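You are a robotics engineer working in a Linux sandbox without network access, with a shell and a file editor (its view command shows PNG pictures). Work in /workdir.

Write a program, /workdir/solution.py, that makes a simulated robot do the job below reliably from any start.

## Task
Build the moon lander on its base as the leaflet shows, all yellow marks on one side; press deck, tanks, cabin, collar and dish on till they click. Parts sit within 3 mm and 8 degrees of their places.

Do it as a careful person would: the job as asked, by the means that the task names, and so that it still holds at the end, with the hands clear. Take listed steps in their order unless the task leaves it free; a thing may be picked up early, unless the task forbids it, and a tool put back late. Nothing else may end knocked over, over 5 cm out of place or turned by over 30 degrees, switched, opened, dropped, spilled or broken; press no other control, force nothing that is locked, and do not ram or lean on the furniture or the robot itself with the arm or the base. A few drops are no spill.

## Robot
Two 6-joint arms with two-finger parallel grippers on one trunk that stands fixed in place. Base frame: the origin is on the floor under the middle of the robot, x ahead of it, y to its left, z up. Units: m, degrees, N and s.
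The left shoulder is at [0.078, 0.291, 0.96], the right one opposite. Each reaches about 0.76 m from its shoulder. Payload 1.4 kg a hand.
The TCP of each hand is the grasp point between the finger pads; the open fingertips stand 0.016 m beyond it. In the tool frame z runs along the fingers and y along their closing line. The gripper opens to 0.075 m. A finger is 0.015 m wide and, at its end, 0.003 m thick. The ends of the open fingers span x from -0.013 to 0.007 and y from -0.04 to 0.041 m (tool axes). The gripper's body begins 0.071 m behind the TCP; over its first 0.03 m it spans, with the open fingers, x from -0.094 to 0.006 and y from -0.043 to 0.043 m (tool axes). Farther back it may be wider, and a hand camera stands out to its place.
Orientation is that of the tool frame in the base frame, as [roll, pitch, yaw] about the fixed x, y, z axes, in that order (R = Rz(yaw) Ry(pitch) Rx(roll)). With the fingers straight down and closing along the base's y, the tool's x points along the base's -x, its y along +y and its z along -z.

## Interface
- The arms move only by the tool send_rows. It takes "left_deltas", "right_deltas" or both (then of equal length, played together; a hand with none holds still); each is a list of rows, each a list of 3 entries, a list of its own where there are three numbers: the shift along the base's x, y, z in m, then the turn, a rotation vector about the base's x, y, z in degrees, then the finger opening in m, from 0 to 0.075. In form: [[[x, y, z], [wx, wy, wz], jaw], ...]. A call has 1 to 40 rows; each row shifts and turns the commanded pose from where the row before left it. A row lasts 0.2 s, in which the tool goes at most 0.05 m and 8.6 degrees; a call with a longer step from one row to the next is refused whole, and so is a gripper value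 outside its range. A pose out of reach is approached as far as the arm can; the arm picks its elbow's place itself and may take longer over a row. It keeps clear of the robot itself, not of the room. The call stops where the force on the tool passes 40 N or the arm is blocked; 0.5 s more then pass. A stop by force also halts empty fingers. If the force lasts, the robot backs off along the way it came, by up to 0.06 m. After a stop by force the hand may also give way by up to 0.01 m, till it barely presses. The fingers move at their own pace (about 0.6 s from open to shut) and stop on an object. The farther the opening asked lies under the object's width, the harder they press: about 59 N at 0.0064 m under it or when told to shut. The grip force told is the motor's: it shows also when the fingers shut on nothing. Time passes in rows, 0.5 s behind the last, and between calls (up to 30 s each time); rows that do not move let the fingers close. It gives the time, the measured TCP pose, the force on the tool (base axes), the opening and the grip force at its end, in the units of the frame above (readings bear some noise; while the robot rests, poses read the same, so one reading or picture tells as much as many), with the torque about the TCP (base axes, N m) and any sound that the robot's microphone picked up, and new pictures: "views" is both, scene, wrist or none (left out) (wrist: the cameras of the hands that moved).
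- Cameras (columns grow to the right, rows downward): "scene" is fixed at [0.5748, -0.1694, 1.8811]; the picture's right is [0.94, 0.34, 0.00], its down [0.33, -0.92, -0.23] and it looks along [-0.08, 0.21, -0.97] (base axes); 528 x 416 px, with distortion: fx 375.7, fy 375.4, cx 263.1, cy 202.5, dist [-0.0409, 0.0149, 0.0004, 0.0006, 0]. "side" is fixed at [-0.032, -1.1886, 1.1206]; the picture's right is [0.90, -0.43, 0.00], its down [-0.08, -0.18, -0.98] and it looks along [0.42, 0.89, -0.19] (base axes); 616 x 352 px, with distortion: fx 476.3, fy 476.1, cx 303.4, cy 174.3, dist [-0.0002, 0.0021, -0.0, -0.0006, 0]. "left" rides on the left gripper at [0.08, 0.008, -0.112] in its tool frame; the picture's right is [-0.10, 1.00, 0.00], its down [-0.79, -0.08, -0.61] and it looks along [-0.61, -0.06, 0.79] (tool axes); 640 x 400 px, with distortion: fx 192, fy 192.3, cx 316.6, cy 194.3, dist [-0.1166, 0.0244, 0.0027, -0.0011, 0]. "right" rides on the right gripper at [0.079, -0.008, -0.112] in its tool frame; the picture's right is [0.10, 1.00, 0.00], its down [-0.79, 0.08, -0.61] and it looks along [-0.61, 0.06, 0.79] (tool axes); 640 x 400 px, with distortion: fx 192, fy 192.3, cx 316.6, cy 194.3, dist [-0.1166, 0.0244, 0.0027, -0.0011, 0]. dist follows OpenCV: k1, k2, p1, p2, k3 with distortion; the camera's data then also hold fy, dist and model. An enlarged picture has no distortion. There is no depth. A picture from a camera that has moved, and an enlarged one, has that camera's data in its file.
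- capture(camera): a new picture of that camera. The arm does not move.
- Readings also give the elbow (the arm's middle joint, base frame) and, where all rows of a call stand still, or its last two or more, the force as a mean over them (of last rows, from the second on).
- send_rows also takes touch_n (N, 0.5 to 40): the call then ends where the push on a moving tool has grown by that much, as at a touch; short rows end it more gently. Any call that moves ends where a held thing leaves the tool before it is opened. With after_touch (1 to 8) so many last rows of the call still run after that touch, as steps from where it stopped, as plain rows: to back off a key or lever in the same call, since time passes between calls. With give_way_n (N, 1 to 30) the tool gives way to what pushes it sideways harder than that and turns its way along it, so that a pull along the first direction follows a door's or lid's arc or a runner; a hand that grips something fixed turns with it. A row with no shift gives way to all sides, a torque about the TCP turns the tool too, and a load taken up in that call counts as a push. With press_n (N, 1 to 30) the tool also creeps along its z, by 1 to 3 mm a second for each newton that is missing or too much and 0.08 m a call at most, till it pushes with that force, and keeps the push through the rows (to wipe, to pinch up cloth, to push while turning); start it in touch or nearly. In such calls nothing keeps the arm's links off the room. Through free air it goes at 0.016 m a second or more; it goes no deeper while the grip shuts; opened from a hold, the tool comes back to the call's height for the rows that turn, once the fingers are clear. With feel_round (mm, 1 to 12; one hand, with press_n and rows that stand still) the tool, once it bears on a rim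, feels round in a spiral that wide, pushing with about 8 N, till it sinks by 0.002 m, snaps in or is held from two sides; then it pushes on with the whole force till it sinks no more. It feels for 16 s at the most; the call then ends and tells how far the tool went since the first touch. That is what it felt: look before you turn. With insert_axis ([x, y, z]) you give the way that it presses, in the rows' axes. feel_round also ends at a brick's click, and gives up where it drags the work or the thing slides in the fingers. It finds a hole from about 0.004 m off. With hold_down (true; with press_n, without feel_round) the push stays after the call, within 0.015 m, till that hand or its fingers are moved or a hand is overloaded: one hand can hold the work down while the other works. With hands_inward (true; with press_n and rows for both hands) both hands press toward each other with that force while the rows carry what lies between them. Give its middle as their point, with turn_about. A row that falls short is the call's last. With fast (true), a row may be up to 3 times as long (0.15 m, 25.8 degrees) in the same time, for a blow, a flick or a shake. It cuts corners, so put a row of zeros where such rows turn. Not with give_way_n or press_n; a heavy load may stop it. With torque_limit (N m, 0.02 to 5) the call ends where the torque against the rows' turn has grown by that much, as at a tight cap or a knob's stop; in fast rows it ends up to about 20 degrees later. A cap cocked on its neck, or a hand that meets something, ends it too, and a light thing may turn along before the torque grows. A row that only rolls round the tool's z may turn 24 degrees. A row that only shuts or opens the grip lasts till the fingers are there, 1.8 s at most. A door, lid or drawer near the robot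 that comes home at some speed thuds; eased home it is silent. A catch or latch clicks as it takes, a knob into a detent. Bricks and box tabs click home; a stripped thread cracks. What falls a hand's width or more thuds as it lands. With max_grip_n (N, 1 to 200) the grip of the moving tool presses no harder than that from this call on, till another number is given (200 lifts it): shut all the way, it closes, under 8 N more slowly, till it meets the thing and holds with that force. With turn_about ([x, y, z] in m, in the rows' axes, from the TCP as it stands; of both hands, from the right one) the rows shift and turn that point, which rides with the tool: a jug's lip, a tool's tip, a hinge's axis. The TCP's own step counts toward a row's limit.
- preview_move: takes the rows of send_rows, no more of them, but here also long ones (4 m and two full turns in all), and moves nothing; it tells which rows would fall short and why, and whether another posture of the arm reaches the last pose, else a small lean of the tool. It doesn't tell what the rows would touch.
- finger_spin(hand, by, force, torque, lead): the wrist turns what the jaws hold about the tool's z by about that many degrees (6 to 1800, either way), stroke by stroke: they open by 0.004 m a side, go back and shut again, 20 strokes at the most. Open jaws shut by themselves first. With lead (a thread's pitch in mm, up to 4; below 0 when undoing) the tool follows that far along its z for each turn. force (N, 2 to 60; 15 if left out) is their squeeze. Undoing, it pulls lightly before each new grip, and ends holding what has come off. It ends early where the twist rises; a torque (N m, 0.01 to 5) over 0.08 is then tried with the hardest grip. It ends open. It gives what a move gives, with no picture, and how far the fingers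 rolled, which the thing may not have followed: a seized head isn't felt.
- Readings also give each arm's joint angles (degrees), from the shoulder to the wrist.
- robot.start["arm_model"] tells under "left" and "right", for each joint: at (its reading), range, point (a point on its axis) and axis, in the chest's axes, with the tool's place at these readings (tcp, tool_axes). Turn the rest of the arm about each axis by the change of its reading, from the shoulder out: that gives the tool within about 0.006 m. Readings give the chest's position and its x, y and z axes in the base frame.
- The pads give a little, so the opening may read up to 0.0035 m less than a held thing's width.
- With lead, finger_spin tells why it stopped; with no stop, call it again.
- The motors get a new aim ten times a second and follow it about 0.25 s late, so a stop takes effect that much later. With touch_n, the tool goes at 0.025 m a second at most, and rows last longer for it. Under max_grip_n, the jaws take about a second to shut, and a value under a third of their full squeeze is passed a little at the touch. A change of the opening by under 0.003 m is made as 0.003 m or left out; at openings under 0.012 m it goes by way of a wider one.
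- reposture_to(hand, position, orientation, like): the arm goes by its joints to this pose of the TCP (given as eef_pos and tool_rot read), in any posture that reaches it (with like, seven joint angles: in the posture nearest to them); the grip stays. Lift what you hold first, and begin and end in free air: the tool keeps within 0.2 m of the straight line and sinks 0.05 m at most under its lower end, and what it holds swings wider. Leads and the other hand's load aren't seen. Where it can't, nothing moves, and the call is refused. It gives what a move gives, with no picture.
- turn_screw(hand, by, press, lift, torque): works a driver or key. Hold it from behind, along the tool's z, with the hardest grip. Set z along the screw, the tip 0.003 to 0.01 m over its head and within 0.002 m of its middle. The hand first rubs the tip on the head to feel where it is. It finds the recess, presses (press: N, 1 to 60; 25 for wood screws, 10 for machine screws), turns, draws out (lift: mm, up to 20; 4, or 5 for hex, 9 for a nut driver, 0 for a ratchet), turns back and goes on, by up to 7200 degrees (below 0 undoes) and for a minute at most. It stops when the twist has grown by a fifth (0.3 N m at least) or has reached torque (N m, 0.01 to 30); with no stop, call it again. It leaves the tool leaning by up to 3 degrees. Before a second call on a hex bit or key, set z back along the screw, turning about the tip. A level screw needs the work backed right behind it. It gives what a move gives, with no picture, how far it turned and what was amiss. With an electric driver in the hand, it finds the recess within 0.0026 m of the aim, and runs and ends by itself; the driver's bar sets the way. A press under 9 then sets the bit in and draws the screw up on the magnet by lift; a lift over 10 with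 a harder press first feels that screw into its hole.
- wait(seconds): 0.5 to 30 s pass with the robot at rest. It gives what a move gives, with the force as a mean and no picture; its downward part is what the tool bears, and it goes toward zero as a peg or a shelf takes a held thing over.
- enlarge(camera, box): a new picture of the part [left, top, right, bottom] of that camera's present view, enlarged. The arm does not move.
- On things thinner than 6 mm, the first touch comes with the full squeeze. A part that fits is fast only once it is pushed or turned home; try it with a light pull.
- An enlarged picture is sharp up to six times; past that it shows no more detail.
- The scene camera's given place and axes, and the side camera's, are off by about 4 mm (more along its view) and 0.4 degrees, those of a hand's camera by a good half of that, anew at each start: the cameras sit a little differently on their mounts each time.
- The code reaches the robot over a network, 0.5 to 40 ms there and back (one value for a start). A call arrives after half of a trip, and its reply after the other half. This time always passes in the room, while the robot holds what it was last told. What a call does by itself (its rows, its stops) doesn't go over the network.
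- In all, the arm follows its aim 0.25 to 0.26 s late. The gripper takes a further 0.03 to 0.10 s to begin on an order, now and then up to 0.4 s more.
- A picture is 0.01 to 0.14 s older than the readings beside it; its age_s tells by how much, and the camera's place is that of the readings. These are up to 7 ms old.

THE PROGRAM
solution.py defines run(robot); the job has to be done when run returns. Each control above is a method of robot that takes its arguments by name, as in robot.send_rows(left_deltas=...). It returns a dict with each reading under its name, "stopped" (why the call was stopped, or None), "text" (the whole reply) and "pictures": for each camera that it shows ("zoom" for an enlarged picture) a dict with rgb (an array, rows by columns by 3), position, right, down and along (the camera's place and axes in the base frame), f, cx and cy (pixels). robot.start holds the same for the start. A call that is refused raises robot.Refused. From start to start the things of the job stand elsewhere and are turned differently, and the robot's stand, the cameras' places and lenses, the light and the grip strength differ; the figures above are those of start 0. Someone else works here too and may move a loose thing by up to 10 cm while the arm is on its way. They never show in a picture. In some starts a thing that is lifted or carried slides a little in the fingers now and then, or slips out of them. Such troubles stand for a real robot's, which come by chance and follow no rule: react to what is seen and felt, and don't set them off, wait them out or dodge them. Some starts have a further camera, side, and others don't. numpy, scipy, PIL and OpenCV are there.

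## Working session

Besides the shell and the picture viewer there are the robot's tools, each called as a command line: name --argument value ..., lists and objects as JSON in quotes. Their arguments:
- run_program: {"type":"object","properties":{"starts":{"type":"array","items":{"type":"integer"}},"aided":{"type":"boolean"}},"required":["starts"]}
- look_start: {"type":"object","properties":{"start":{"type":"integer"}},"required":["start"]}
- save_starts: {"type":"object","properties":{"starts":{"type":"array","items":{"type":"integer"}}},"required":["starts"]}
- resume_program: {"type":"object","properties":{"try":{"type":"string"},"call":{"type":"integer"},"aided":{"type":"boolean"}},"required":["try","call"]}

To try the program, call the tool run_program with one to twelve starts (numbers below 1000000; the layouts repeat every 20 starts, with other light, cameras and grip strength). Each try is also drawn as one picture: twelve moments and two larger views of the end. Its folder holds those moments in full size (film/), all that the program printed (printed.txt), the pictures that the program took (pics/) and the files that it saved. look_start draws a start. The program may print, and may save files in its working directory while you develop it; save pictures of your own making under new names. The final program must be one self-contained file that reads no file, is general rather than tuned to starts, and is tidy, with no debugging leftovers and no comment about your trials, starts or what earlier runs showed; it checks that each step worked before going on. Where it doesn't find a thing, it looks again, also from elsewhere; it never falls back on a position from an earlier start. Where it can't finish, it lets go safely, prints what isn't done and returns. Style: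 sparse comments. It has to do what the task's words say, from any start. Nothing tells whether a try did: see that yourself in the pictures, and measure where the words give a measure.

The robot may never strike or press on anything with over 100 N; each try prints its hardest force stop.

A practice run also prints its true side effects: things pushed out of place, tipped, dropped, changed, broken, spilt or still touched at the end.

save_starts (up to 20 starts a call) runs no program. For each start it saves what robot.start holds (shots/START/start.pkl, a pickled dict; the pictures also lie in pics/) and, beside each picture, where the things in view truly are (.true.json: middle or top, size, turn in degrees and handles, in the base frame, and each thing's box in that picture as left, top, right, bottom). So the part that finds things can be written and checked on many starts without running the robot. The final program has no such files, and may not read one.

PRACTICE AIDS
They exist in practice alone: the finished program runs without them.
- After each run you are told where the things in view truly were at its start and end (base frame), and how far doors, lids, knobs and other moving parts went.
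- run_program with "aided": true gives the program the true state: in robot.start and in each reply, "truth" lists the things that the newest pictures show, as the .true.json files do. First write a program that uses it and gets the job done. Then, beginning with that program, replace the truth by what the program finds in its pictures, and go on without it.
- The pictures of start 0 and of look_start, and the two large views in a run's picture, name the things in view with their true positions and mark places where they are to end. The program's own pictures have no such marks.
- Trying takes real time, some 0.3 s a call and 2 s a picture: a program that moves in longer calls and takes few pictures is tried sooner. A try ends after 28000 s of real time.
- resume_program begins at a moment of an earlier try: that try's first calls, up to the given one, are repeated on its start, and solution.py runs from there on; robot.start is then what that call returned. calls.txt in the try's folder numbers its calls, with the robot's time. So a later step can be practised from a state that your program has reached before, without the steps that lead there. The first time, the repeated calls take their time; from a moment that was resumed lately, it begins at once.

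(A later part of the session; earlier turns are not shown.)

```bash
cd /workdir; cat src/c_parts.py src/d_view.py
```

```text
# ---------------------------------------------------------------- the hand and its grips, in tool axes

FINGER = line((16, -4.7, 2.9, 0), (-10.6, -29.7, 7.5, 0.8), (-36, -58, 18, 3.1), (-47, -80, 22, 4), (-59, -94, 22, 4.5))
PAD = np.array([-1, 0, 10]) * MM
WIDEST = 0.075


def finger_shape(side):
    s = Shape()
    rings = [line((6.7, 0, z), (6.7, side * thick, z), (back, side * thick, z), (back, side * recess, z))[::side]
             for z, back, thick, recess in FINGER]
    for upper, lower in zip(rings[1:], rings):
        s.loft("dark", upper, lower, creases=False)
    return s.finish()


def palm_shape():
    s = Shape(5.0)
    s.block("dark", 52, 48, -88, -56, x=-44)
    s.lathe("dark", (36, -230), (36, -88), n=8, x=-44)
    return s.finish()


def camera_shape():
    s = Shape(5.0)
    s.block("dark", 44, 6, -131, -119, x=36)
    s.block("dark", 13, 21, -137, -111, x=89)
    return s.finish()


def hand_balls():
    """Balls that fill the hand: centre, radius and the side to which each moves with the opening."""
    balls, z = [], 14.6
    while z > -52:
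        back, thick = (np.interp(-z, -FINGER[:, 0], FINGER[:, k]) for k in (1, 2))
        r = thick / 2
        for x, side in itertools.product(np.linspace(back + r, 6.7 - r, int((6.7 - back) / (1.9 * r)) + 2), (-1, 1)):
            balls.append((x, side * r, z, r, side))
        z -= 1.6 * r
    balls += [(x, y, -70, 17, 0) for x in (-82, -56, -31, -6) for y in (-33, -11, 11, 33)]
    balls += [(-90, 11 * side, -54, 7, side) for side in (-1, 1)]
    balls += [(x, 0, -125, 9, 0) for x in (0, 20, 40, 60)] + [(89, y, -124, 17, 0) for y in (-8, 8)]
    balls += [(-44, 0, -110, 34, 0), (-44, 0, -170, 56, 0)]
    balls = np.array(balls)
    return balls[:, :3] * MM, balls[:, 3] * MM, balls[:, 4]


FINGERS, PALM, CAMERA = {side: finger_shape(side) for side in (-1, 1)}, palm_shape(), camera_shape()
BALLS, RADII, SIDES = hand_balls()


def hand_shapes(T, opening):
    return [(shape, T @ frame(p=side * opening / 2 * EY)) for side, shape in FINGERS.items()] + [(PALM, T), (CAMERA, T)]


def hand_at(T, opening, some=slice(None)):
    """Centres of the hand's balls for tool poses T."""
    local = BALLS[some] + np.asarray(opening)[..., None, None] / 2 * SIDES[some, None] * EY
    return local @ np.swapaxes(T[..., :3, :3], -1, -2) + T[..., None, :3, 3]


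@dataclass
class Grip:
    """The tool's pose in a part's axes; a firm grip is one with which the part can be fitted."""
    T: np.ndarray
    width: float
    cost: float = 0.0
    firm: bool = True


def leaning(closing, down, lean):
    return turn(closing, -lean) @ np.stack([np.cross(closing, down), closing, down], 1)


LEANS = (-30, -20, -10, 0, 8, 16, 23, 29, 35, 40, 45, 50)
STEEP = (-135, -120, -105, -90, -75, -62, -52, -44, -37, 58, 68, 79, 90, 105, 120, 135)


def grips_from_above(width, headings, floors, leans=LEANS, cost=0.0, back=0.0):
    """Grips across the part's axis with the fingertips down to each floor; higher floors cost more."""
    grips = []
    for spin, (k, floor), lean in itertools.product(headings, enumerate(floors), leans):
        R = leaning(turn(EZ, spin) @ EY, -EZ, lean)
        tips = (line((6.7, 0, 16), (-4.7, 0, 16)) * MM - PAD) @ R[2]
        T = frame(R, turn(EZ, spin) @ [-back * MM, 0, floor * MM - tips.min()] - R @ PAD)
        grips.append(Grip(T, width * MM, cost + 0.4 * k + min(((lean - 15) / 45) ** 2, 2), abs(lean) < 60))
    return grips


def grips_around(centre, closing, down, width, leans, cost=0.0, firm=False):
    """Grips at a point, with the hand either way round."""
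    grips = []
    for side, lean in itertools.product((1, -1), leans):
        R = leaning(side * unit(closing), unit(down), lean)
        grips.append(Grip(frame(R, np.multiply(centre, MM) - R @ PAD), width * MM, cost + ((lean - 10) / 45) ** 2, firm))
    return grips


def leg_grips():
    strut = unit(ANKLE - KNEE)
    grips = grips_from_above(15.7, (0, 180), (3,))
    grips += grips_from_above(20.2, (45, 135, 225, 315), (3,), LEANS[6:], 1.5)
    grips += grips_from_above(15.7, (90, 270), (7,), LEANS[8:], 2.0, 3.4)
    grips += grips_around((0, 1, 6.9), EZ, -EY, 13.75, (0, 15, 30, 42), 0.3)
    for (share, width), roll in itertools.product(((0.3, 5.9), (0.68, 4.1)), (0, 20, -20, 60, 120, 180, -60, -90, 90)):
        down = turn(strut, roll) @ -EY
        grips += grips_around(KNEE + share * (ANKLE - KNEE) - 1.5 * down, np.cross(down, strut), down, width,
                              (-15, 5, 25, 40) if abs(roll) <= 20 else (5, 30), 0.5 * (roll != 0))
    return grips


def wing_grips():
    grips = grips_from_above(17.8, (0, 180), (3,))
    grips += grips_from_above(21.8, (45, 135, 225, 315), (5,), LEANS[6:], 1.5, 2.5)
    grips += grips_from_above(15.8, (90, 270), (6,), LEANS[7:], 1.0, 3.5)
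    for side in (-1, 1):
        grips += grips_around((36, -13 * side, 1), EZ, (-0.4, side, 0), 2, (-15, 10), 1.5, True)
    return grips


# ---------------------------------------------------------------- parts and their places

@dataclass(eq=False)
class Kind:
    """A sort of part: the ways round it fits, what carries it, its seats there and the height of their peg."""
    name: str
    shape: Shape
    ways: int
    carrier: str
    seats: list
    peg: float
    clicks: bool
    grips: list
    rests: list = field(default_factory=lambda: [np.eye(3)])

    @property
    def round(self):
        return self.ways > 2

    @property
    def spins(self):
        return frame(turn(EZ, np.arange(self.ways) * 360 / self.ways))


def seat(z, out=0, spin=0):
    return frame(turn(EZ, spin)) @ frame(p=np.array([out, 0, z]) * MM)


def tank_kind(colour, spin):
    grips = grips_from_above(26.1, (0,), (4, 9, 13)) + grips_from_above(26.1, (0,), (5,), STEEP)
    grips += grips_around((0, 0, 14), EZ, EX, 28, (0,), 1.5)
    return Kind(colour + " tank", tank_shape(colour), 24, "deck", [seat(11.9, 40, spin + a) for a in (0, 180)],
                8 * MM, True, grips, [np.eye(3), turn(EY, 93)])


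MAT, BASE, RACK = mat_shape(), base_shape(), rack_shape()
KINDS = {kind.name: kind for kind in (
    Kind("rover", rover_shape(), 2, "base", [frame(turn(EZ, 90), (-0.077, 0, 0.016))], 5.4 * MM, False,
         grips_from_above(34, (90,), (4, 7)) + grips_from_above(16, (0,), (10.5,), cost=0.7)),
    Kind("bell", bell_shape(), 24, "base", [seat(24)], 49.7 * MM, False, grips_from_above(30.2, (0,), (24,))),
    Kind("deck", deck_shape(), 1, "base", [seat(58.3)], 15.4 * MM, True,
         grips_from_above(33.8, (0, 90, 180, 270), (22,))
         + grips_from_above(43.6, (45, 135, 225, 315), (22,), LEANS[5:], 2.0)),
    Kind("leg", leg_shape(), 1, "deck", [seat(12.1, 52, a) for a in (45, 135, 225, 315)], 9.6 * MM, False,
         leg_grips(), [turn(EX, 91.5), np.eye(3)]),
    tank_kind("white", 0),
    tank_kind("orange", 90),
    Kind("cabin", cabin_shape(), 1, "deck", [seat(41.75)], 9.25 * MM, True,
         grips_from_above(54.2, [a for a in range(0, 360, 30) if a % 180], (8, 14), LEANS[2:])),
    Kind("wing", wing_shape(), 1, "cabin", [seat(4.76, 41.05, a) for a in (90, 270)], 11.2 * MM, False,
         wing_grips()),
    Kind("collar", collar_shape(), 24, "cabin", [seat(40)], 6.85 * MM, True, grips_from_above(28.2, (0,), (2.5,), LEANS + STEEP)),
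    Kind("dish", dish_shape(), 24, "collar", [seat(13.15)], 8.05 * MM, True, grips_from_above(38, (0,), (11,), LEANS + STEEP),
         [np.eye(3), turn(EY, 61)]))}
FIXTURES = Kind("base", BASE, 1, "", [], 0, False, []), Kind("rack", RACK, 2, "", [], 0, False, [])
STEPS = (("rover", "bell"), ("deck",), ("leg",), ("white tank", "orange tank"), ("cabin",), ("wing",), ("collar",),
         ("dish",))


# ---------------------------------------------------------------- pictures and edge fitting

class View:
    """A picture with its camera; T takes camera axes (right, down, along) to the world."""

    def __init__(self, picture, T=None):
        self.rgb = picture["rgb"]
        self.size = np.array(self.rgb.shape[1::-1])
        self.f = np.array([picture["f"], picture.get("fy", picture["f"])], float)
        self.c = np.array([picture["cx"], picture["cy"]], float) - 0.5
        self.dist = np.array(picture.get("dist", np.zeros(5)), float)
        u, _, vt = np.linalg.svd(np.array([picture["right"], picture["down"], picture["along"]]).T)
        self.given = frame(u @ vt, picture["position"])
        self.T = self.given if T is None else T
        self.blurs, self.riders = {}, []

    @property
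    def matrix(self):
        return np.array([[self.f[0], 0, self.c[0]], [0, self.f[1], self.c[1]], [0, 0, 1]])

    def around(self, points, border):
        """The part of the view that holds the points."""
        uv = self.pixels(points)
        low = (uv.min(0) - border).clip(0, self.size - 16).astype(int)
        high = (uv.max(0) + border).clip(low + 16, self.size).astype(int)
        view = copy.copy(self)
        view.rgb, view.size, view.c, view.blurs = self.rgb[low[1]:high[1], low[0]:high[0]], high - low, self.c - low, {}
        return view

    def halved(self):
        view = copy.copy(self)
        view.size, view.f, view.c, view.blurs = self.size // 2, self.f / 2, (self.c - 0.5) / 2, {}
        view.rgb = cv2.resize(self.rgb[:2 * view.size[1], :2 * view.size[0]], view.size.tolist(), interpolation=cv2.INTER_AREA)
        return view

    def pixels(self, points):
        local = (points - self.T[:3, 3]) @ self.T[:3, :3]
        depth = np.maximum(local[..., 2], 1e-4)
        x, y = (local[..., 0] / depth).clip(-3, 3), (local[..., 1] / depth).clip(-3, 3)
        if self.dist.any():
            k1, k2, p1, p2, k3 = self.dist
            r2 = x * x + y * y
            gain = 1 + r2 * (k1 + r2 * (k2 + r2 * k3))
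            x, y = x * gain + 2 * p1 * x * y + p2 * (r2 + 2 * x * x), y * gain + p1 * (r2 + 2 * y * y) + 2 * p2 * x * y
        return np.where(local[..., 2:] > 0.005, np.stack([x, y], -1) * self.f + self.c, -1e4)

    def rays(self, pixels):
        """Directions in the camera's own axes."""
        xy = (np.asarray(pixels, float).reshape(-1, 2) - self.c) / self.f
        if self.dist.any() and len(xy):
            xy = cv2.undistortPointsIter(xy[:, None], np.eye(3), self.dist, None, None,
                                         (cv2.TERM_CRITERIA_COUNT, 20, 0))[:, 0]
        return unit(np.c_[xy, np.ones(len(xy))])

    def on_plane(self, pixels, z):
        rays = self.rays(pixels) @ self.T[:3, :3].T
        return self.T[:3, 3] + rays * (z - self.T[2, 3]) / np.minimum(rays[:, 2:], -1e-3)

    def inside(self, pixels, border=4):
        return np.all((pixels >= border) & (pixels <= self.size - 1 - border), -1)

    def blurred(self, sigma):
        if sigma not in self.blurs:
            self.blurs[sigma] = cv2.GaussianBlur(np.log(self.rgb.astype(np.float32) + 20), (0, 0), sigma)
        return self.blurs[sigma]

    def grain(self, sigma):
        """Direction of the edges at each pixel as a doubled angle, of length 1 where they are clear."""
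        if ("grain", sigma) not in self.blurs:
            if sigma:
                grain = cv2.GaussianBlur(self.grain(0), (0, 0), sigma)
            else:
                gx, gy = (cv2.Sobel(self.blurred(0.8), -1, *d, scale=1 / 4) for d in ((1, 0), (0, 1)))
                xx, xy, yy = (gx * gx).sum(2), (gx * gy).sum(2), (gy * gy).sum(2)
                grain = np.dstack([xx - yy, 2 * xy]) / (xx + yy + 0.15 ** 2)[..., None]
            self.blurs["grain", sigma] = grain
        return self.blurs["grain", sigma]


def take_picture(robot, camera, lens, points=None, margin=0.01):
    """The camera's whole view, or an enlarged one that holds the points; lens tells where they lie in it."""
    if points is None:
        return View(robot("capture", camera=camera)["pictures"][camera])
    uv = lens.pixels(points).clip(0, lens.size)
    border = margin * lens.f[0] / norm(points.mean(0) - lens.T[:3, 3])
    half = np.clip(((np.ptp(uv, axis=0) / 2 + border) / lens.size).max(), 1 / 12, 0.45) * lens.size
    middle = ((uv.min(0) + uv.max(0)) / 2).clip(half, lens.size - half)
    box = [int(round(v)) for v in np.r_[middle - half, middle + half]]
    return View(robot("enlarge", camera=camera, box=box)["pictures"]["zoom"])


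def sample(image, pixels):
    flat = np.ascontiguousarray(pixels, np.float32).reshape(-1, 2)
    rows = np.pad(flat, ((0, -len(flat) % 1024 or 1024), (0, 0))).reshape(-1, 1024, 2)
    values = cv2.remap(image, rows, None, cv2.INTER_LINEAR, borderMode=cv2.BORDER_REPLICATE)
    return values.reshape((-1,) + image.shape[2:])[:len(flat)].reshape(pixels.shape[:-1] + image.shape[2:])


def visible_edges(view, shape, T, others=(), spacing=4.0):
    """Indices, pixels and picture normals of the shape's edge points that the view should show."""
    eye = apply(inv(T), view.T[:3, 3])
    look = unit(eye - shape.points)
    a, b = np.sum(look * shape.face_a, 1), np.sum(look * shape.face_b, 1)
    k = np.flatnonzero((a * b < 0) | ((shape.kind > 0) & (np.minimum(a, b) > 0.04)))
    uv = view.pixels(apply(T, shape.points[k]))
    along = view.pixels(apply(T, shape.points[k] + 0.1 * shape.spans[k])) - uv
    keep = view.inside(uv) & (shape.lot[k] * spacing < 10 * norm(along))
    k, uv, along = k[keep], uv[keep], unit(along[keep])
    keep = ~shape.hides(eye, shape.points[k] + 0.2 * MM * look[k], -0.02 * MM)
    for other, U, grow in [*others, *((other, view.T @ U, grow) for other, U, grow in view.riders)]:
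        live = np.flatnonzero(keep)
        back = inv(U)
        keep[live] = ~other.hides(apply(back, view.T[:3, 3]), apply(back @ T, shape.points[k[live]]), grow)
    return k[keep], uv[keep], along[keep] @ [[0, 1], [-1, 0]]


def edge_profiles(view, uv, normal, ridge, reach):
    """Edge strength, from 0 to 1, at steps across each edge point."""
    step = 1 if reach <= 12 else 2
    offsets = np.arange(-np.ceil(reach / step) - 2, np.ceil(reach / step) + 3) * step
    across = uv[:, None] + offsets[:, None] * normal[:, None]
    aside = 1.5 * step * normal[:, None] @ [[0, 1], [-1, 0]]
    image = view.blurred(0.8 * step)
    left, right = sample(image, across - aside), sample(image, across + aside)
    tone = (left + right + sample(image, across)) / 3
    slope = norm(tone[:, 3:-1] - tone[:, 1:-3])
    slope = np.maximum(slope - 0.5 * norm(left - right)[:, 2:-2], 0) / 0.12
    grey = tone.mean(2)
    crest = (grey[:, 2:-2] - np.maximum(grey[:, :-4], grey[:, 4:]) / 2 - (grey[:, :-4] + grey[:, 4:]) / 4) / 0.025
    strength = np.where(ridge[:, None], np.maximum(crest, 0), slope) * view.inside(across[:, 2:-2], 2)
    return offsets[2:-2], strength


@dataclass
class Matches:
    """Edge points of a shape, each with the plane through the camera on which the picture shows it."""
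    view: View
    index: np.ndarray
    points: np.ndarray
    planes: np.ndarray
    weight: np.ndarray
    expected: int

    def residual(self, T, camera):
        """Misses in pixels, and their change with a twist of the shape and of the camera."""
        P = apply(T, self.points)
        offset = P - camera[:3, 3]
        m = self.planes @ camera[:3, :3].T * (self.view.f[0] / norm(offset))[:, None]
        return np.sum(m * offset, 1), np.c_[m, np.cross(P - T[:3, 3], m)], -np.c_[m, np.cross(offset, m)]


def match_edges(view, shape, T, reach, others=(), spacing=4.0, seen=None):
    k, uv, normal = seen or visible_edges(view, shape, T, others, spacing)
    offsets, strength = edge_profiles(view, uv, normal, shape.kind[k] == Shape.RIDGE, reach + 1)
    mid = strength[:, 1:-1]
    peak = (mid >= strength[:, :-2]) & (mid > strength[:, 2:]) & (mid > 0.3)
    merit = peak * mid / (1 + mid) * np.exp(-(offsets[1:-1] / reach) ** 2)
    found = np.flatnonzero(merit.max(1, initial=0) > 0)
    best = merit[found].argmax(1) + 1
    a, b, c = (strength[found, best + i] for i in (-1, 0, 1))
    shift = offsets[best] + (offsets[1] - offsets[0]) * 0.5 * (a - c) / (a - 2 * b + c)
    at = uv[found] + shift[:, None] * normal[found]
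    planes = unit(np.cross(view.rays(at), view.rays(at + normal[found] @ [[0, 1], [-1, 0]])))
    return Matches(view, k[found], shape.points[k[found]], planes, b * b / (1 + b * b), len(k))


def soft(residual, scale):
    return 1 / (1 + (residual / scale) ** 2) ** 2


@dataclass
class Sight:
    """A shape in a view. With a pose of its own it stays there, and the camera is what is sought."""
    view: View
    shape: Shape
    others: list = field(default_factory=list)
    T: np.ndarray = None
    spacing: float = 4.0

    def place(self, X):
        if self.T is None:
            return X
        self.view.T = X
        return self.T

    def edges(self, X):
        return visible_edges(self.view, self.shape, self.place(X), self.others, self.spacing)

    def matches(self, X, reach, seen=None):
        return match_edges(self.view, self.shape, self.place(X), reach, seen=seen or self.edges(X))

    def residual(self, matches, X):
        r, by_shape, by_camera = matches.residual(self.place(X), self.view.T)
        return r, by_shape if self.T is None else by_camera

    def flow(self, X, count):
        """Some edge points, their directions, and how they move in the picture with a twist."""
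        k, uv, normal = self.edges(X)
        keep = np.flatnonzero(self.shape.kind[k] != Shape.RIDGE)
        keep = keep[np.linspace(0, len(keep) - 1, min(count, len(keep))).astype(int)]
        P, uv, (nx, ny) = apply(self.place(X), self.shape.points[k[keep]]), uv[keep], normal[keep].T
        moves = np.concatenate([np.broadcast_to(np.eye(3)[:, None], (3,) + P.shape),
                                np.cross(np.eye(3)[:, None], P - X[:3, 3])]) * (1e-4 if self.T is None else -1e-4)
        return uv, np.stack([nx * nx - ny * ny, 2 * nx * ny], 1), (self.view.pixels(P + moves) - uv) / 1e-4


def spread(shift, degrees):
    return np.diag(np.r_[np.broadcast_to(shift, 3) * MM, np.radians(np.broadcast_to(degrees, 3))])


def hinged(T, pivot, shift, degrees):
    """The spread of a pose T that may shift along, and turn about, the axes of a pivot."""
    R = pivot[:3, :3]
    return np.block([[R, np.cross(R.T, T[:3, 3] - pivot[:3, 3]).T], [0 * R, R]]) @ spread(shift, degrees)


def search(sights, X, root, keep=3):
    """The poses near X, within the spread root, at which the edges agree best with the pictures."""
    rng = np.random.default_rng(0)
    flows = [(s.view,) + s.flow(X, 160) for s in sights]
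    flows = [(view, uv, way, np.tensordot(root.T, flow, 1)) for view, uv, way, flow in flows if len(uv) > 5]
    if not flows:
        return [X]
    gain = np.sqrt(max((flow ** 2).sum((0, 2)).mean() for *_, flow in flows))
    tries = rng.normal(size=(2000, root.shape[1])) * rng.uniform(0.3, 1.5, (2000, 1))
    for blur in [b for b in (8, 4, 2) if b < gain / 2.5] + [1]:
        for _ in range(2):
            merit = sum(np.einsum("tpc,pc->t", sample(view.grain(blur), uv + np.tensordot(tries, flow, 1)), way)
                        for view, uv, way, flow in flows)
            merit = merit / max(merit.max(), 1e-6) - 0.008 * (tries ** 2).sum(1)
            best = tries[np.argsort(-merit)[:40]]
            step = rng.normal(size=(15,) + best.shape) * min(1.2 * blur / gain, 0.5) * rng.uniform(0.3, 2, (15, 40, 1))
            tries = np.vstack([best, (best + step).reshape(-1, best.shape[1])])
    chosen = []
    for t in best:
        if len(chosen) < keep and all(max(norm(np.tensordot(t - u, f[3], 1)).mean() for f in flows) > 3 for u in chosen):
            chosen.append(t)
    return [nudged(X, root @ t) for t in chosen]


@dataclass
class Fit:
    T: np.ndarray
    score: float
    count: int
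    cov: np.ndarray
    strain: float


def refine(sights, X, prior, root, reaches=(6, 3, 2)):
    """Moves X till the edges lie on those of the pictures; root spans what may differ from the prior pose."""
    back = np.linalg.pinv(root)
    H = np.eye(root.shape[1])
    for reach in reaches:
        matches = [s.matches(X, reach) for s in sights]
        for _ in range(4):
            z = back @ between(prior, X)
            H, g = np.eye(len(z)), z.copy()
            for s, m in zip(sights, matches):
                r, J = s.residual(m, X)
                J, w = J @ root, m.weight * soft(r, 0.6 * reach) * 0.5
                H, g = H + (J.T * w) @ J, g + (J.T * w) @ r
            X = nudged(prior, root @ (z - np.linalg.solve(H, g)))
    good = sum((m.weight * soft(s.residual(m, X)[0], 2.0)).sum() for s, m in zip(sights, matches))
    count = sum(m.expected for m in matches)
    z = back @ between(prior, X)
    return Fit(X, good / max(count, 30), count, root @ np.linalg.inv(H) @ root.T, float(z @ z))


def fit(sights, prior, root, keep=3):
    fits = [refine(sights, X, prior, root) for X in search(sights, prior, root, keep)]
    best = max(fits, key=lambda f: f.score - 0.002 * f.strain)
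    for s in sights:
        s.place(best.T)
    log_fit(sights, prior, root, best)  #DEV
    return best
```

```bash
cd /workdir; cat src/e_arm.py src/f_world.py
```

```text
# ---------------------------------------------------------------- arms; joint angles in degrees

LOW, HIGH = np.array([-148, -88, 20, -88, 2, -118.0]), np.array([173, 118, 175, 88, 178, 118.0])
STIFFNESS = np.radians([80, 80, 80, 10, 10, 10])
WRIST, FLANGE = np.array([0.044, 0, 0.1662]), turn(EY, 90)
PARK = np.array([-65, 0, 90, 75, 90, 0.0])
SLOP = spread(1.0, 0.25)


class Hitch(Exception):
    """A step did not go as planned."""


class Stop(Hitch):
    """An arm did not get to the end of its rows."""


class Controls:
    """Calls the robot's controls and counts the clicks that it hears."""

    def __init__(self, robot):
        self.robot, self.start, self.clicks = robot, robot.start, 0

    def __call__(self, control, **arguments):
        try:
            reply = getattr(self.robot, control)(**arguments)
        except self.robot.Refused as refusal:
            raise Hitch(f"{control} was refused: {refusal}") from None
        self.clicks += bool(re.search(r"heard:.*(snap|click)", reply["text"]))
        log_reply(control, reply)  #DEV
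        return reply


def shoulder(side):
    return np.array([0.06, -0.3 * side, 0.9601])


def chain(side, q):
    """The tool's pose, and each joint's axis with a point on it."""
    yaw, upper = turn(EZ, side * q[..., 0]), q[..., 1]
    fore = upper + q[..., 2] - 90
    links = [yaw] + [yaw @ turn(EY, a) for a in (upper, fore, fore + q[..., 3])]
    points = [np.broadcast_to(shoulder(side), yaw.shape[:-1])]
    for R, link in zip(links, ((0.02, 0, 0), (0, 0, 0.264), (0.245, 0, 0.06), (0.074, 0, 0))):
        points.append(points[-1] + R @ link)
    wrist = links[3] @ turn(EZ, -side * (q[..., 4] - 90))
    R = wrist @ turn(EX, side * q[..., 5]) @ FLANGE
    axes = [side * yaw @ EZ] + [yaw @ EY] * 3 + [-side * links[3] @ EZ, side * wrist @ EX]
    return frame(R, points[-1] + R @ WRIST), np.stack(axes, -2), np.stack(points + points[-1:], -2)


def posture(side, T):
    """Joint angles for tool poses; not a number where they are out of reach."""
    R = T[..., :3, :3]
    wrist = T[..., :3, 3] - R @ WRIST - shoulder(side)
    yaw = np.degrees(np.arctan2(wrist[..., 1], wrist[..., 0]))
    M = turn(EZ, -yaw) @ R @ FLANGE.T
    pitch = np.arctan2(-M[..., 2, 0], M[..., 0, 0])
    x, z = norm(wrist[..., :2]) - 0.02 - 0.074 * np.cos(pitch), wrist[..., 2] + 0.074 * np.sin(pitch)
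    cosine = (x * x + z * z + 0.264 ** 2 - 0.245 ** 2 - 0.06 ** 2) / (2 * np.hypot(x, z) * 0.264)
    upper = np.pi / 2 - np.arctan2(z, x) - np.arccos(np.where(abs(cosine) < 1, cosine, np.nan))
    fore = np.arctan2(0.06, 0.245) - np.arctan2(z - 0.264 * np.cos(upper), x - 0.264 * np.sin(upper))
    bend, roll = np.arcsin(M[..., 1, 0].clip(-1, 1)), np.arctan2(-M[..., 1, 2], M[..., 1, 1])
    q = np.degrees([upper, fore - upper + np.pi / 2, pitch - fore, np.pi / 2 - side * bend, side * roll])
    return np.moveaxis(np.concatenate([[side * yaw], q]), 0, -1)


def leverage(side, q, point):
    """How a point on the tool shifts, and how the tool turns, with one degree of each joint."""
    _, axes, points = chain(side, q)
    return np.radians(np.swapaxes(np.concatenate([np.cross(axes, point[..., None, :] - points), axes], -1), -1, -2))


def windup(side, q, point, force):
    """How far the joints must be aimed past q for the tool to push with a force at a point."""
    return force @ np.degrees(leverage(side, q, point)[..., :3, :]) / STIFFNESS


def weights(q):
    """The measure in which the arm's own weight bends each joint."""
    upper, fore, hand = np.radians([q[..., 1], q[..., 1] + q[..., 2] - 90, q[..., 1:4].sum(-1) - 90])
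    wrist = np.sin(hand) * np.cos(np.radians(q[..., 4]))
    return np.stack([0 * upper, np.sin(upper) - 0.6, np.cos(fore) - 0.9, np.cos(hand), wrist, 0 * upper], -1)


class Arm:
    """One arm with its camera. It learns from pictures how its true pose differs from its readings."""

    def __init__(self, robot, name):
        self.robot, self.name, self.side = robot, name, 1 if name == "right" else -1
        self.q, self.play, self.slack = None, np.zeros(6), np.zeros(6)
        self.read(robot.start)
        self.aim, self.jaw = self.q, WIDEST
        self.lens = View(robot.start["pictures"][name])
        self.mount = self.given_mount = inv(chain(self.side, self.q)[0]) @ self.lens.given
        # Joint zeros, sag, shift of the shoulder and turn of the tool.
        self.errors, self.trim = np.zeros(18), np.eye(4)
        self.doubt = np.diag(np.r_[[1, 1.5, 1.5, 2.5, 2, 2], [0, 1, 1, 1, 0.7, 0], [0.01] * 3, [0.005] * 3] ** 2)
        self.seen_at = self.q
        self.drag = np.outer([-1, 1], [0.42, 1.4, 1.0, 0.9, 0.6, 0.5])
        self.part = self.grip = None

    def read(self, reply):
        R = Rotation.from_euler("xyz", reply[self.name + "_tool_rot"], degrees=True).as_matrix()
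        self.note(posture(self.side, frame(R, reply[self.name + "_eef_pos"])))
        self.width, self.force = reply[self.name + "_grip_width"], np.array(reply[self.name + "_contact_force"])

    def note(self, q):
        """Takes in new joint angles; a link trails its motor by the play of the gear."""
        if np.isfinite(q).all():
            if self.q is not None:
                self.play = (self.play + q - self.q).clip(-self.slack, self.slack)
            self.q = q

    def bent(self, q):
        return self.errors[:6] + self.errors[6:12] * weights(q)

    def pose_at(self, q):
        T = chain(self.side, q + self.bent(q))[0]
        return self.trim @ shifted(T, self.errors[12:15]) @ frame(rot(self.errors[15:]))

    def joints_for(self, T):
        q = posture(self.side, shifted(inv(self.trim) @ T @ frame(rot(-self.errors[15:])), -self.errors[12:15]))
        return q - self.bent(q - self.errors[:6])

    @property
    def links(self):
        return self.q - self.play

    @property
    def pose(self):
        return self.pose_at(self.links)

    @property
    def load(self):
        """The pose of the part in the hand."""
        return self.pose @ inv(self.grip.T)

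    def shapes(self):
        return hand_shapes(self.pose, self.width)

    def camera_change(self):
        """How the camera's pose changes with the errors."""
        T = self.pose
        camera = apply(T, self.mount[:3, 3])
        J = leverage(self.side, self.links + self.bent(self.q), camera - self.errors[12:15])
        tool = np.c_[np.cross(T[:3, :3].T, camera - T[:3, 3]), T[:3, :3].T].T
        return np.c_[J, J * weights(self.q), np.eye(6, 3), tool]

    def camera_spread(self):
        """How far off the camera may be; the errors drift as the posture changes."""
        moved = min(abs(self.q - self.seen_at).max() / 30, 1)
        self.seen_at = self.q
        self.doubt = self.doubt + moved * np.diag(np.r_[[0.2] * 6, [0] * 6, [0.0006] * 3, [0.001] * 3] ** 2)
        change = self.camera_change()
        return np.linalg.cholesky(change @ self.doubt @ change.T + SLOP ** 2)

    def learn(self, camera, cov):
        """Takes in where the camera truly is. What the errors do not explain is kept as a trim."""
        self.trim, start, change = np.eye(4), self.errors, self.camera_change()
        gain = self.doubt @ change.T @ np.linalg.inv(change @ self.doubt @ change.T + cov + SLOP ** 2)
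        for _ in range(2):
            self.errors = start + gain @ (between(self.pose @ self.mount, camera) + change @ (self.errors - start))
        self.doubt = self.doubt - gain @ change @ self.doubt
        self.trim = camera @ inv(self.pose @ self.mount)

    def picture(self, points=None, margin=0.01):
        """The whole view of the hand's camera, or a close view of some points."""
        self.lens.T = self.pose @ self.mount
        view = take_picture(self.robot, self.name, self.lens, points, margin)
        self.note(posture(self.side, view.given @ inv(self.given_mount)))
        view.T = self.pose @ self.mount
        view.riders = [(shape, inv(view.T) @ T, grow * MM) for (shape, T), grow in zip(self.shapes(), (0.8, 0.8, 4))]
        return view

    def resume(self):
        """Aims the arm at where it stands, after its aim got lost."""
        T = chain(self.side, self.q)[0]
        angles = Rotation.from_matrix(T[:3, :3]).as_euler("xyz", degrees=True)
        self.aim = self.q
        with contextlib.suppress(Hitch):
            self.read(self.robot("reposture_to", hand=self.name, position=T[:3, 3].tolist(), orientation=angles.tolist()))

    def send(self, aims, jaw=None):
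        """Plays one row for each aim, or more where a step is too long."""
        self.jaw = self.jaw if jaw is None else float(np.clip(jaw, 0, WIDEST))
        path = [self.aim]
        for aim in np.clip(aims, LOW - [0, 0, 4, 0, 0, 0] + 0.5, HIGH - 0.5):
            for count in itertools.count(1):
                part = np.linspace(path[-1], aim, count + 1)
                T = chain(self.side, part)[0]
                step = between(T[:-1], T[1:])
                if norm(step[:, :3]).max() < 0.042 and np.degrees(norm(step[:, 3:]).max()) < 8.2:
                    path += list(part[1:])
                    break
        T = chain(self.side, np.array(path))[0]
        rows = [[step[:3].tolist(), np.degrees(step[3:]).tolist(), self.jaw] for step in between(T[:-1], T[1:])]
        for first in range(0, len(rows), 40):
            reply = self.robot("send_rows", **{self.name + "_deltas": rows[first:first + 40]})
            self.aim = path[min(first + 40, len(rows))]
            self.read(reply)
            if reply["stopped"] or "out of reach" in reply["text"]:
                self.resume()
                raise Stop(f"the {self.name} arm was stopped")

    def rest(self):
        """The aim at which no joint is drawn either way."""
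        return self.q + self.drag.mean(0)

    def follow(self, path, jaw=None, hold=3):
        """Moves the links through postures, leading each motor by its friction and play, and lets up at the end."""
        path = np.vstack([self.links, path])
        steps, way, ways = np.diff(path, axis=0), np.zeros(6), []
        for step in steps:
            way = np.where(abs(step) > 0.03, np.sign(step), way)
            ways.append(way)
        ways = np.array(ways)
        motors = path[1:] + np.where(ways, ways * self.slack, self.play)
        aims = motors + self.drag.mean(0) + ways * np.ptp(self.drag, axis=0) / 2
        before = self.q
        self.send([*aims, *[aims[-1]] * hold, motors[-1] + self.drag.mean(0)], jaw)
        travel = np.where(abs(steps).sum(0) > 1.5, 1, (self.q - before) * way)
        self.play = np.where(travel > 2 * self.slack, way * self.slack, self.play)
        for j in np.flatnonzero(way * hold):
            lag, k = aims[-1, j] - self.q[j], int(way[j] > 0)
            if travel[j] < 0.08:
                self.drag[k, j] += way[j] * (0.08 if j == 0 else 0.2)
            elif abs(lag - self.drag[k, j]) < 1.5 and (j < 3 or travel[j] == 1):
                self.drag[k, j] += (0.6 if j == 0 else 0.35) * (lag - self.drag[k, j])
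        log_follow(self, before, way, aims[-1], motors[-1], len(aims), hold)  #DEV

    def straight(self, goal, step=0.01):
        """Postures along a straight line from the tool's pose to a goal."""
        T = self.pose
        twist = between(T, goal)
        count = int(max(norm(twist[:3]) / step, np.degrees(norm(twist[3:])) / 5)) + 1
        path = self.joints_for(nudged(T, twist * np.linspace(0, 1, count + 1)[1:, None]))
        if not np.isfinite(path).all():
            raise Hitch(f"the {self.name} arm cannot reach")
        return path

    def trimmed(self, goal, point, slack=0.9):
        """A posture that takes a point of the tool to where it lies at the goal. The wrist sticks and slips,
        so where it is nearly right it stays, and the big joints make up for it."""
        q = self.joints_for(goal)
        if not np.isfinite(q).all():
            raise Hitch(f"the {self.name} arm cannot reach")
        q[3:] = np.where(abs(q - self.links) < slack, self.links, q)[3:]
        for _ in range(2):
            at = apply(self.pose_at(q), point)
            q[:3] += np.linalg.solve(leverage(self.side, q, at)[:3, :3], apply(goal, point) - at)
        return q

    def settle(self, goal, within, point=PAD, tries=4):
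        for _ in range(tries):
            miss = between(self.pose @ frame(p=point), goal @ frame(p=point))
            log("  settle", np.round(miss[:3] / MM, 1), np.round(np.degrees(miss[3:]), 1))  #DEV
            if norm(miss[:3]) < within and np.degrees(norm(miss[3:])) < 2:
                return
            q = self.trimmed(goal, point)
            self.follow([np.where(abs(q - self.links) < 0.07, self.links, q)])

    def set_jaw(self, opening):
        self.send([self.aim] * 2, opening)


# ---------------------------------------------------------------- the room

@dataclass(eq=False)
class Thing:
    """Something in the room. A part has a kind and, once it is fitted, the number of its seat."""
    shape: Shape
    T: np.ndarray
    kind: Kind = None
    seat: int = None

    @property
    def corners(self):
        return apply(self.T, self.shape.corners)

    @property
    def centre(self):
        return apply(self.T, self.shape.centre)


def box_thing(low, high, T=np.eye(4)):
    (x, y, _), (a, b, _) = np.add(high, low) / 2 / MM, np.subtract(high, low) / 2 / MM
    s = Shape(100.0)
    s.block("wood", a, b, low[2] / MM, high[2] / MM, x=x, y=y)
    return Thing(s.finish(), T)


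def gaps(balls, radii, things, far):
    """The least gap between each set of balls and each thing, up to far."""
    sets, reach = balls.reshape(-1, len(radii), 3), radii[:, None] + far
    out = np.full((len(sets), len(things)), far)
    low, high = (sets - reach).min(1), (sets + reach).max(1)
    for k, thing in enumerate(things):
        corners = thing.corners
        a, b = corners.min(0), corners.max(0)
        rows = np.flatnonzero(((low < b) & (high > a)).all(1))
        if len(rows):
            near = sets[rows]
            i, j = np.nonzero(((near > a - reach) & (near < b + reach)).all(2))
            np.minimum.at(out[:, k], rows[i], thing.shape.distance(apply(inv(thing.T), near[i, j])) - radii[j])
    return out.reshape(balls.shape[:-2] + (len(things),))


def crowding(T, opening, things, ways, least=0.0008, easy=0.006):
    """The cost of having the hand at each pose, and on its way there, among the things."""
    cost = np.zeros(len(T))
    for first in range(0, len(T), 150):
        some = slice(first, first + 150)
        balls = hand_at(T[some], opening[some])
        gap = gaps(balls[None] + ways[:, some, None], RADII, things, easy).min(0)
        cost[some] = np.where(gap < least, np.inf, 2 * (1 - gap / easy) ** 2).sum(1)
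    return cost


class World:
    """What is known of the table: its fixtures, the parts, and what merely is in the way."""

    def __init__(self, mat, base, rack):
        self.mat, self.base, self.rack = mat, base, rack
        self.table = box_thing((-0.3, -1, -0.1), (1, 1, MAT.low[2]), mat.T)
        self.stand = box_thing((-0.2, -0.39, 0.7), (0.16, 0.39, 0.875))
        self.parts, self.clutter = [], []

    @property
    def fixtures(self):
        return [thing for thing in (self.mat, self.base, self.rack) if thing]

    def things(self, *but):
        return [t for t in self.fixtures + self.parts + self.clutter + [self.table, self.stand] if t not in but]

    def loose(self, names=KINDS):
        return [part for part in self.parts if part.seat is None and part.kind.name in names]

    def fitted(self, names=KINDS):
        return [part for part in self.parts if part.seat is not None and part.kind.name in names]

    def carrier(self, kind):
        return self.base if kind.carrier == "base" else self.fitted([kind.carrier])[0]

    def seats(self, kind):
        """The poses of the free seats for a kind of part, by their numbers."""
        taken = [part.seat for part in self.fitted([kind.name])]
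        return {k: self.carrier(kind).T @ T for k, T in enumerate(kind.seats) if k not in taken}

    def clearings(self, part, count=10):
        """Points of the mat, well apart, that have room for the part."""
        span = max(norm((part.shape.corners - part.shape.centre) @ R[:2].T).max() for R in part.kind.rests)
        inset = min(span + 0.004, 0.042)
        x, y = np.meshgrid(*(np.arange(inset - half, half - inset, 0.008) for half in MAT.high[:2]))
        points = apply(self.mat.T, np.stack([x, y, 0 * x], -1).reshape(-1, 3))
        room = np.full(len(points), span + 0.05)
        for thing in self.things(part, self.mat, self.table, self.stand):
            outline = cv2.convexHull(thing.corners[:, :2].astype(np.float32))
            near = np.flatnonzero(norm((points - thing.centre)[:, :2]) < thing.shape.radius + room)
            room[near] = np.minimum(room[near], [-cv2.pointPolygonTest(outline, p, True) for p in points[near, :2]])
        merit, chosen = np.where(room > span + 0.005, room - 0.03 * points[:, 0], -np.inf), []
        while len(chosen) < count and np.isfinite(merit.max()):
            chosen.append(points[merit.argmax()])
            merit[norm(points - chosen[-1]) < 0.085] = -np.inf
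        return chosen
```

```bash
cd /workdir; cat src/g_plan.py src/h_find.py
```

```text
# ---------------------------------------------------------------- planning

HOVER = 0.035
SLACKS = ((0.007, 0.0), (0.004, 0.8), (0.0025, 2.5))
LETTING_GO = ((0.0035, 0.0), (0.0017, 1.5))
SETTING_DOWN, HANDING_OVER = 4.0, 5.0


def awkward(q):
    """The cost of postures that come near the ends of the joints."""
    room = np.minimum(q - LOW, HIGH - q)
    cost = 2 * (np.maximum(1 - room / [10, 15, 20, 18, 55, 18], 0) ** 2).sum(-1)
    return np.where((room > 0).all(-1), cost, np.inf)


def access(arm, T, width, things, slacks, rise=HOVER, force=0.0):
    """The cost of bringing the tool down to each pose, and the opening with which to do it."""
    shape = T.shape[:-2]
    T, width = T.reshape(-1, 4, 4), np.broadcast_to(width, shape).ravel()
    q = arm.joints_for(T)
    reach = np.maximum(awkward(q), awkward(arm.joints_for(shifted(T, rise * EZ))))
    live = np.flatnonzero(np.isfinite(reach))
    if force and len(live):
        pressing = q[live] + windup(arm.side, q[live], T[live, :3, 3], -force * EZ)
        reach[live] = np.maximum(reach[live], awkward(pressing) / 2)
    cost, opening = np.full(len(T), np.inf), width.copy()
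    for slack, extra in slacks:
        live = np.flatnonzero(reach + extra + 1.0 < cost)
        ways = np.linspace(0, rise, 3)[:, None, None] * np.tile(EZ, (len(live), 1))
        wide = np.minimum(width[live] + 2 * slack, WIDEST)
        new = reach[live] + extra + crowding(T[live], wide, things, ways)
        better = new < cost[live]
        cost[live[better]], opening[live[better]] = new[better], wide[better]
    return cost.reshape(shape), opening.reshape(shape)


def backed(T, by=HOVER):
    return shifted(T, -by * T[..., :3, 2])


@functools.cache
def meeting_poses():
    """Poses in the air between the arms at which a part may change hands."""
    R = Rotation.random(2400, random_state=0).as_matrix()
    return frame(R, np.array([[0.36, 0, 0.98], [0.42, 0, 0.98], [0.42, 0, 1.04]])[np.arange(len(R)) % 3])


def meeting_costs(side, grip):
    """For each meeting pose, the cost for an arm of holding the part there and of backing away."""
    T = meeting_poses() @ grip.T
    balls = hand_at(T, WIDEST, SIDES == 0) - RADII[SIDES == 0, None]
    free = (balls[..., 2].min(1) > 0.9) & (balls[..., 0].min(1) > 0.18)
    cost = np.maximum(awkward(posture(side, T)), awkward(posture(side, backed(T))))
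    return np.where(free, cost + (side * T[:, 1, 2] - 1) ** 2 / 2, np.inf).astype(np.float32)


def sharing_costs(kind, held, offered):
    """The cost of taking a part with each offered grip while the other hand holds it."""
    T, width = np.array([g.T for g in offered]), np.array([g.width for g in offered])
    ways = -np.linspace(0, HOVER, 3)[:, None, None] * T[:, :3, 2]
    other = [Thing(shape, U) for shape, U in hand_shapes(held.T, held.width + 0.008)]
    return (crowding(T, width + 0.012, other, ways, 0.003, 0.012) / 2
            + crowding(T, width + 0.012, [Thing(kind.shape, np.eye(4))], ways))


@functools.cache
def meetings(kind):
    """The grips with which a hand can take the part in the air, and what is known of them beforehand."""
    spins = kind.spins[::max(kind.ways // 4, 1)]
    offered = [Grip(S @ g.T, g.width, g.cost, g.firm) for S in spins for g in kind.grips]
    costs = {side: np.array([meeting_costs(side, g) for g in offered]) for side in (-1, 1)}
    pairs = {side: np.array([(costs[side][k] + costs[-side]).min(1) for k in range(len(kind.grips))]) for side in costs}
    sharing = np.array([sharing_costs(kind, g, offered) for g in kind.grips])
    return offered, costs, {side: pairs[side] + sharing for side in pairs}


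@dataclass
class Move:
    """One step for a part: the grip is in the axes of the part at its pose T."""
    verb: str
    cost: float
    arm: Arm = None
    T: np.ndarray = None
    grip: Grip = None
    opening: float = WIDEST
    seat: int = None


class Plan:
    """The cheapest way to a seat from every grip, setting the part down or handing it over where needed."""

    def __init__(self, world, arms, part, failed):
        self.world, self.arms, self.part, self.kind, self.failed = world, arms, part, part.kind, failed
        self.things = world.things(part)
        self.grips = np.array([g.T for g in self.kind.grips])
        self.widths, self.costs, firm = np.array([(g.width, g.cost, g.firm) for g in self.kind.grips]).T
        self.numbers, seats = zip(*world.seats(self.kind).items())
        self.seats = np.array(seats)[:, None] @ self.kind.spins
        self.value = {}
        for arm in arms:
            self.value[arm] = np.full(len(firm), np.inf)
            self.value[arm][firm > 0] = self.fitting(arm, self.grips[firm > 0], self.widths[firm > 0])[0].min((0, 1))
        self.places, self.regrips, self.handing = [], None, False

    def blamed(self, verb, arm, T):
        """An extra cost for poses of the tool like those at which this step failed before."""
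        cost = np.zeros(T.shape[:-2])
        for was, who, U in self.failed:
            if (was, who) == (verb, arm):
                cost += 2 * np.exp(-norm(T[..., :3, 3] - U[:3, 3]) / 0.03 - norm(norm(T[..., :3, :3] - U[:3, :3])) / 0.6)
        return cost

    def fitting(self, arm, grips, widths):
        T = self.seats[:, :, None] @ grips
        cost, opening = access(arm, T, widths, self.things, LETTING_GO, self.kind.peg + 0.025, 28 * self.kind.clicks)
        return cost + self.blamed("fit", arm, T), opening

    def reaching(self, arm, places, grips, widths):
        """Costs and openings by place, spin and grip for a part that lies in each place."""
        held = self.kind.spins[:, None] @ grips
        cost = np.full((len(places),) + held.shape[:2], np.inf)
        opening = cost.copy()
        for rest in np.unique(places[:, 2].round(4), axis=0):
            same = np.flatnonzero((places[:, 2].round(4) == rest).all(1))
            T, width = (places[same[0]] @ held).reshape(-1, 4, 4), np.tile(widths, len(held))
            ways = np.linspace(0, HOVER, 3)[:, None, None] * np.tile(EZ, (len(T), 1))
            own = crowding(T, np.minimum(width + 0.008, WIDEST), [Thing(self.kind.shape, places[same[0]])], ways, easy=0.003)
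            low = (hand_at(T, width)[..., 2] - RADII).min(1) - self.world.table.corners[:, 2].max()
            k = np.flatnonzero(np.isfinite(own) & (low > 0) & (T[:, 2, 2] < -0.3))
            found, wide = access(arm, places[same, None] @ held.reshape(-1, 4, 4)[k], width[k], self.things, SLACKS)
            index = (same[:, None],) + np.unravel_index(k, held.shape[:2])
            cost[index], opening[index] = found + own[k] + 2 * T[k, 2, 1] ** 2, wide
        return cost, opening

    def widen(self):
        """Adds the next sort of detour; tells whether there was one left."""
        if self.regrips is None:
            for point, rest in itertools.product(self.world.clearings(self.part), self.kind.rests):
                for yaw in [0] if self.kind.round and rest[2, 2] > 0.99 else range(0, 360, 15):
                    R = turn(EZ, yaw) @ rest
                    foot = np.r_[(R @ self.kind.shape.centre)[:2], (self.kind.shape.corners @ R[2]).min()]
                    self.places.append(frame(R, point - foot))
            self.places = np.array(self.places).reshape(-1, 4, 4)
            self.regrips = {arm: self.reaching(arm, self.places, self.grips, self.widths)[0].min(1) for arm in self.arms}
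        elif not self.handing:
            self.handing = True
        else:
            return False
        for _ in range(4):
            self.onward = np.min([(self.regrips[arm] + self.costs + self.value[arm]).min(1) for arm in self.arms], 0)
            for arm, other in (self.arms, self.arms[::-1]):
                down = (self.regrips[arm] + self.onward[:, None]).min(0, initial=np.inf) + SETTING_DOWN
                self.value[arm] = np.minimum(self.value[arm], down)
                if self.handing:
                    over = meetings(self.kind)[2][arm.side] + self.taken(other)
                    self.value[arm] = np.minimum(self.value[arm], over.min(1) + HANDING_OVER)
        return True

    def taken(self, arm):
        return np.resize(self.value[arm] + self.costs, len(meetings(self.kind)[0]))

    def picks(self):
        T = self.part.T
        for arm in self.arms:
            cost, opening = (v[0] for v in self.reaching(arm, T[None], self.grips, self.widths))
            cost += self.costs + self.value[arm] + self.blamed("pick", arm, T @ self.kind.spins[:, None] @ self.grips)
            spin, k = np.unravel_index(cost.argmin(), cost.shape)
            yield Move("pick", cost.min(), arm, T @ self.kind.spins[spin], self.kind.grips[k], opening[spin, k])

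    def onwards(self, arm):
        grip = arm.grip
        if grip.firm:
            cost, opening = (v[..., 0] for v in self.fitting(arm, grip.T[None], [grip.width]))
            k = np.unravel_index(cost.argmin(), cost.shape)
            yield Move("fit", cost[k], arm, self.seats[k], grip, opening[k], self.numbers[k[0]])
        if len(self.places):
            cost, opening = (v[..., 0] for v in self.reaching(arm, self.places, grip.T[None], [grip.width]))
            cost += self.onward[:, None] + SETTING_DOWN
            k = np.unravel_index(cost.argmin(), cost.shape)
            yield Move("set down", cost[k], arm, self.places[k[0]] @ self.kind.spins[k[1]], grip, opening[k])
        if self.handing:
            other = self.arms[self.arms[0] is arm]
            offered, costs, _ = meetings(self.kind)
            cost = costs[other.side] + meeting_costs(arm.side, grip)
            cost = cost + (sharing_costs(self.kind, grip, offered) + self.taken(other) + HANDING_OVER)[:, None]
            k, at = np.unravel_index(cost.argmin(), cost.shape)
            yield Move("hand over", cost[k, at], other, meeting_poses()[at], offered[k], offered[k].width + 0.012)

    def next_move(self, holder=None):
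        while True:
            moves = self.onwards(holder) if holder else self.picks()
            best = min(moves, key=lambda move: move.cost, default=Move("", np.inf))
            enough = 3 + SETTING_DOWN * (1 + (self.regrips is not None)) + 3 * (holder is None)
            if best.cost < enough or not self.widen():
                return best if np.isfinite(best.cost) else None


# ---------------------------------------------------------------- finding things from above

GRAIN = 0.6 * MM
SURVEYED = np.array([[-0.23, -0.58], [0.31, 0.58]])


def largest(mask):
    count, labels, stats, _ = cv2.connectedComponentsWithStats(mask.astype(np.uint8))
    return labels == (1 + stats[1:, 4].argmax() if count > 1 else -1)


def find_mat(view):
    """The pose of the mat, from its colour; its length tells how far away it lies."""
    r, g, b = view.blurred(1.0).transpose(2, 0, 1)
    teal = ((g - r > 0.2) & (b - r > 0.15) & (b - g < 0.22)).astype(np.uint8)
    rows, columns = np.nonzero(largest(cv2.morphologyEx(teal, cv2.MORPH_OPEN, np.ones((3, 3)))))
    if len(rows) < 2000:
        raise Hitch("the mat is not in view")
    eye = view.T[:3, 3]
    points = view.on_plane(np.c_[columns, rows], eye[2] - 1) - eye
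    middle, sides, yaw = cv2.minAreaRect((points[:, :2] / MM).astype(np.float32))
    yaw = (yaw + 90 * (sides[0] > sides[1]) + 90) % 180 - 90
    T = frame(turn(EZ, yaw), eye + np.r_[middle, -1000] * 2 * MAT.high[1] / max(sides))
    return fit([Sight(view, MAT)], T, spread([8, 8, 15], 1.5)[:, [0, 1, 2, 5]]).T


def overview(robot, wide, mat):
    """A sharp picture of the mat and its surroundings as from straight above, pieced together from close views."""
    (x0, y0), (x1, y1) = SURVEYED
    size = np.array([y1 - y0, x1 - x0]) // GRAIN
    x, y, height = apply(inv(mat), wide.T[:3, 3])
    picture = dict(rgb=np.zeros((int(size[1]), int(size[0]), 3), np.uint8), position=wide.T[:3, 3], f=height / GRAIN,
                   right=-mat[:3, 1], down=-mat[:3, 0], along=-mat[:3, 2], cx=(y1 - y) / GRAIN, cy=(x1 - x) / GRAIN)
    whole, done = View(picture), np.zeros(picture["rgb"].shape[:2], np.uint8)
    grid = np.stack(np.meshgrid(np.linspace(x0 + 0.01, x1 - 0.01, 30), np.linspace(y0 + 0.01, y1 - 0.01, 60), [0]), -1)
    wanted = wide.pixels(apply(mat, grid.reshape(-1, 3)))
    wanted, tile = wanted[wide.inside(wanted, 1)], np.round(wide.size / 4.6)
    while len(wanted):
        row = wanted[wanted[:, 1] < wanted[:, 1].min() + tile[1] - 10]
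        corner = np.floor([row[:, 0].min() - 5, row[:, 1].min() - 5]).clip(0, wide.size - tile)
        last = np.where(corner + tile < wide.size, corner + tile - 4, wide.size)
        wanted = wanted[(wanted >= last).any(1) | (wanted < corner).any(1)]
        close = View(robot("enlarge", camera="scene", box=[int(v) for v in np.r_[corner, corner + tile]])["pictures"]["zoom"])
        (left, top), (right, bottom) = corner.astype(int), (corner + tile).astype(int)
        exposed = cv2.convertScaleAbs(close.rgb, alpha=wide.rgb[top:bottom, left:right].mean() / close.rgb.mean())
        warp = whole.matrix @ whole.T[:3, :3].T @ close.given[:3, :3] @ np.linalg.inv(close.matrix)
        inner = cv2.distanceTransform(np.pad(np.ones(close.size[::-1] - 2, np.uint8), 1), cv2.DIST_C, 3).clip(0, 255)
        inner, rgb = (cv2.warpPerspective(image, warp, whole.size.tolist()) for image in (inner.astype(np.uint8), exposed))
        whole.rgb[inner > done], done = rgb[inner > done], np.maximum(inner, done)
    return whole
```

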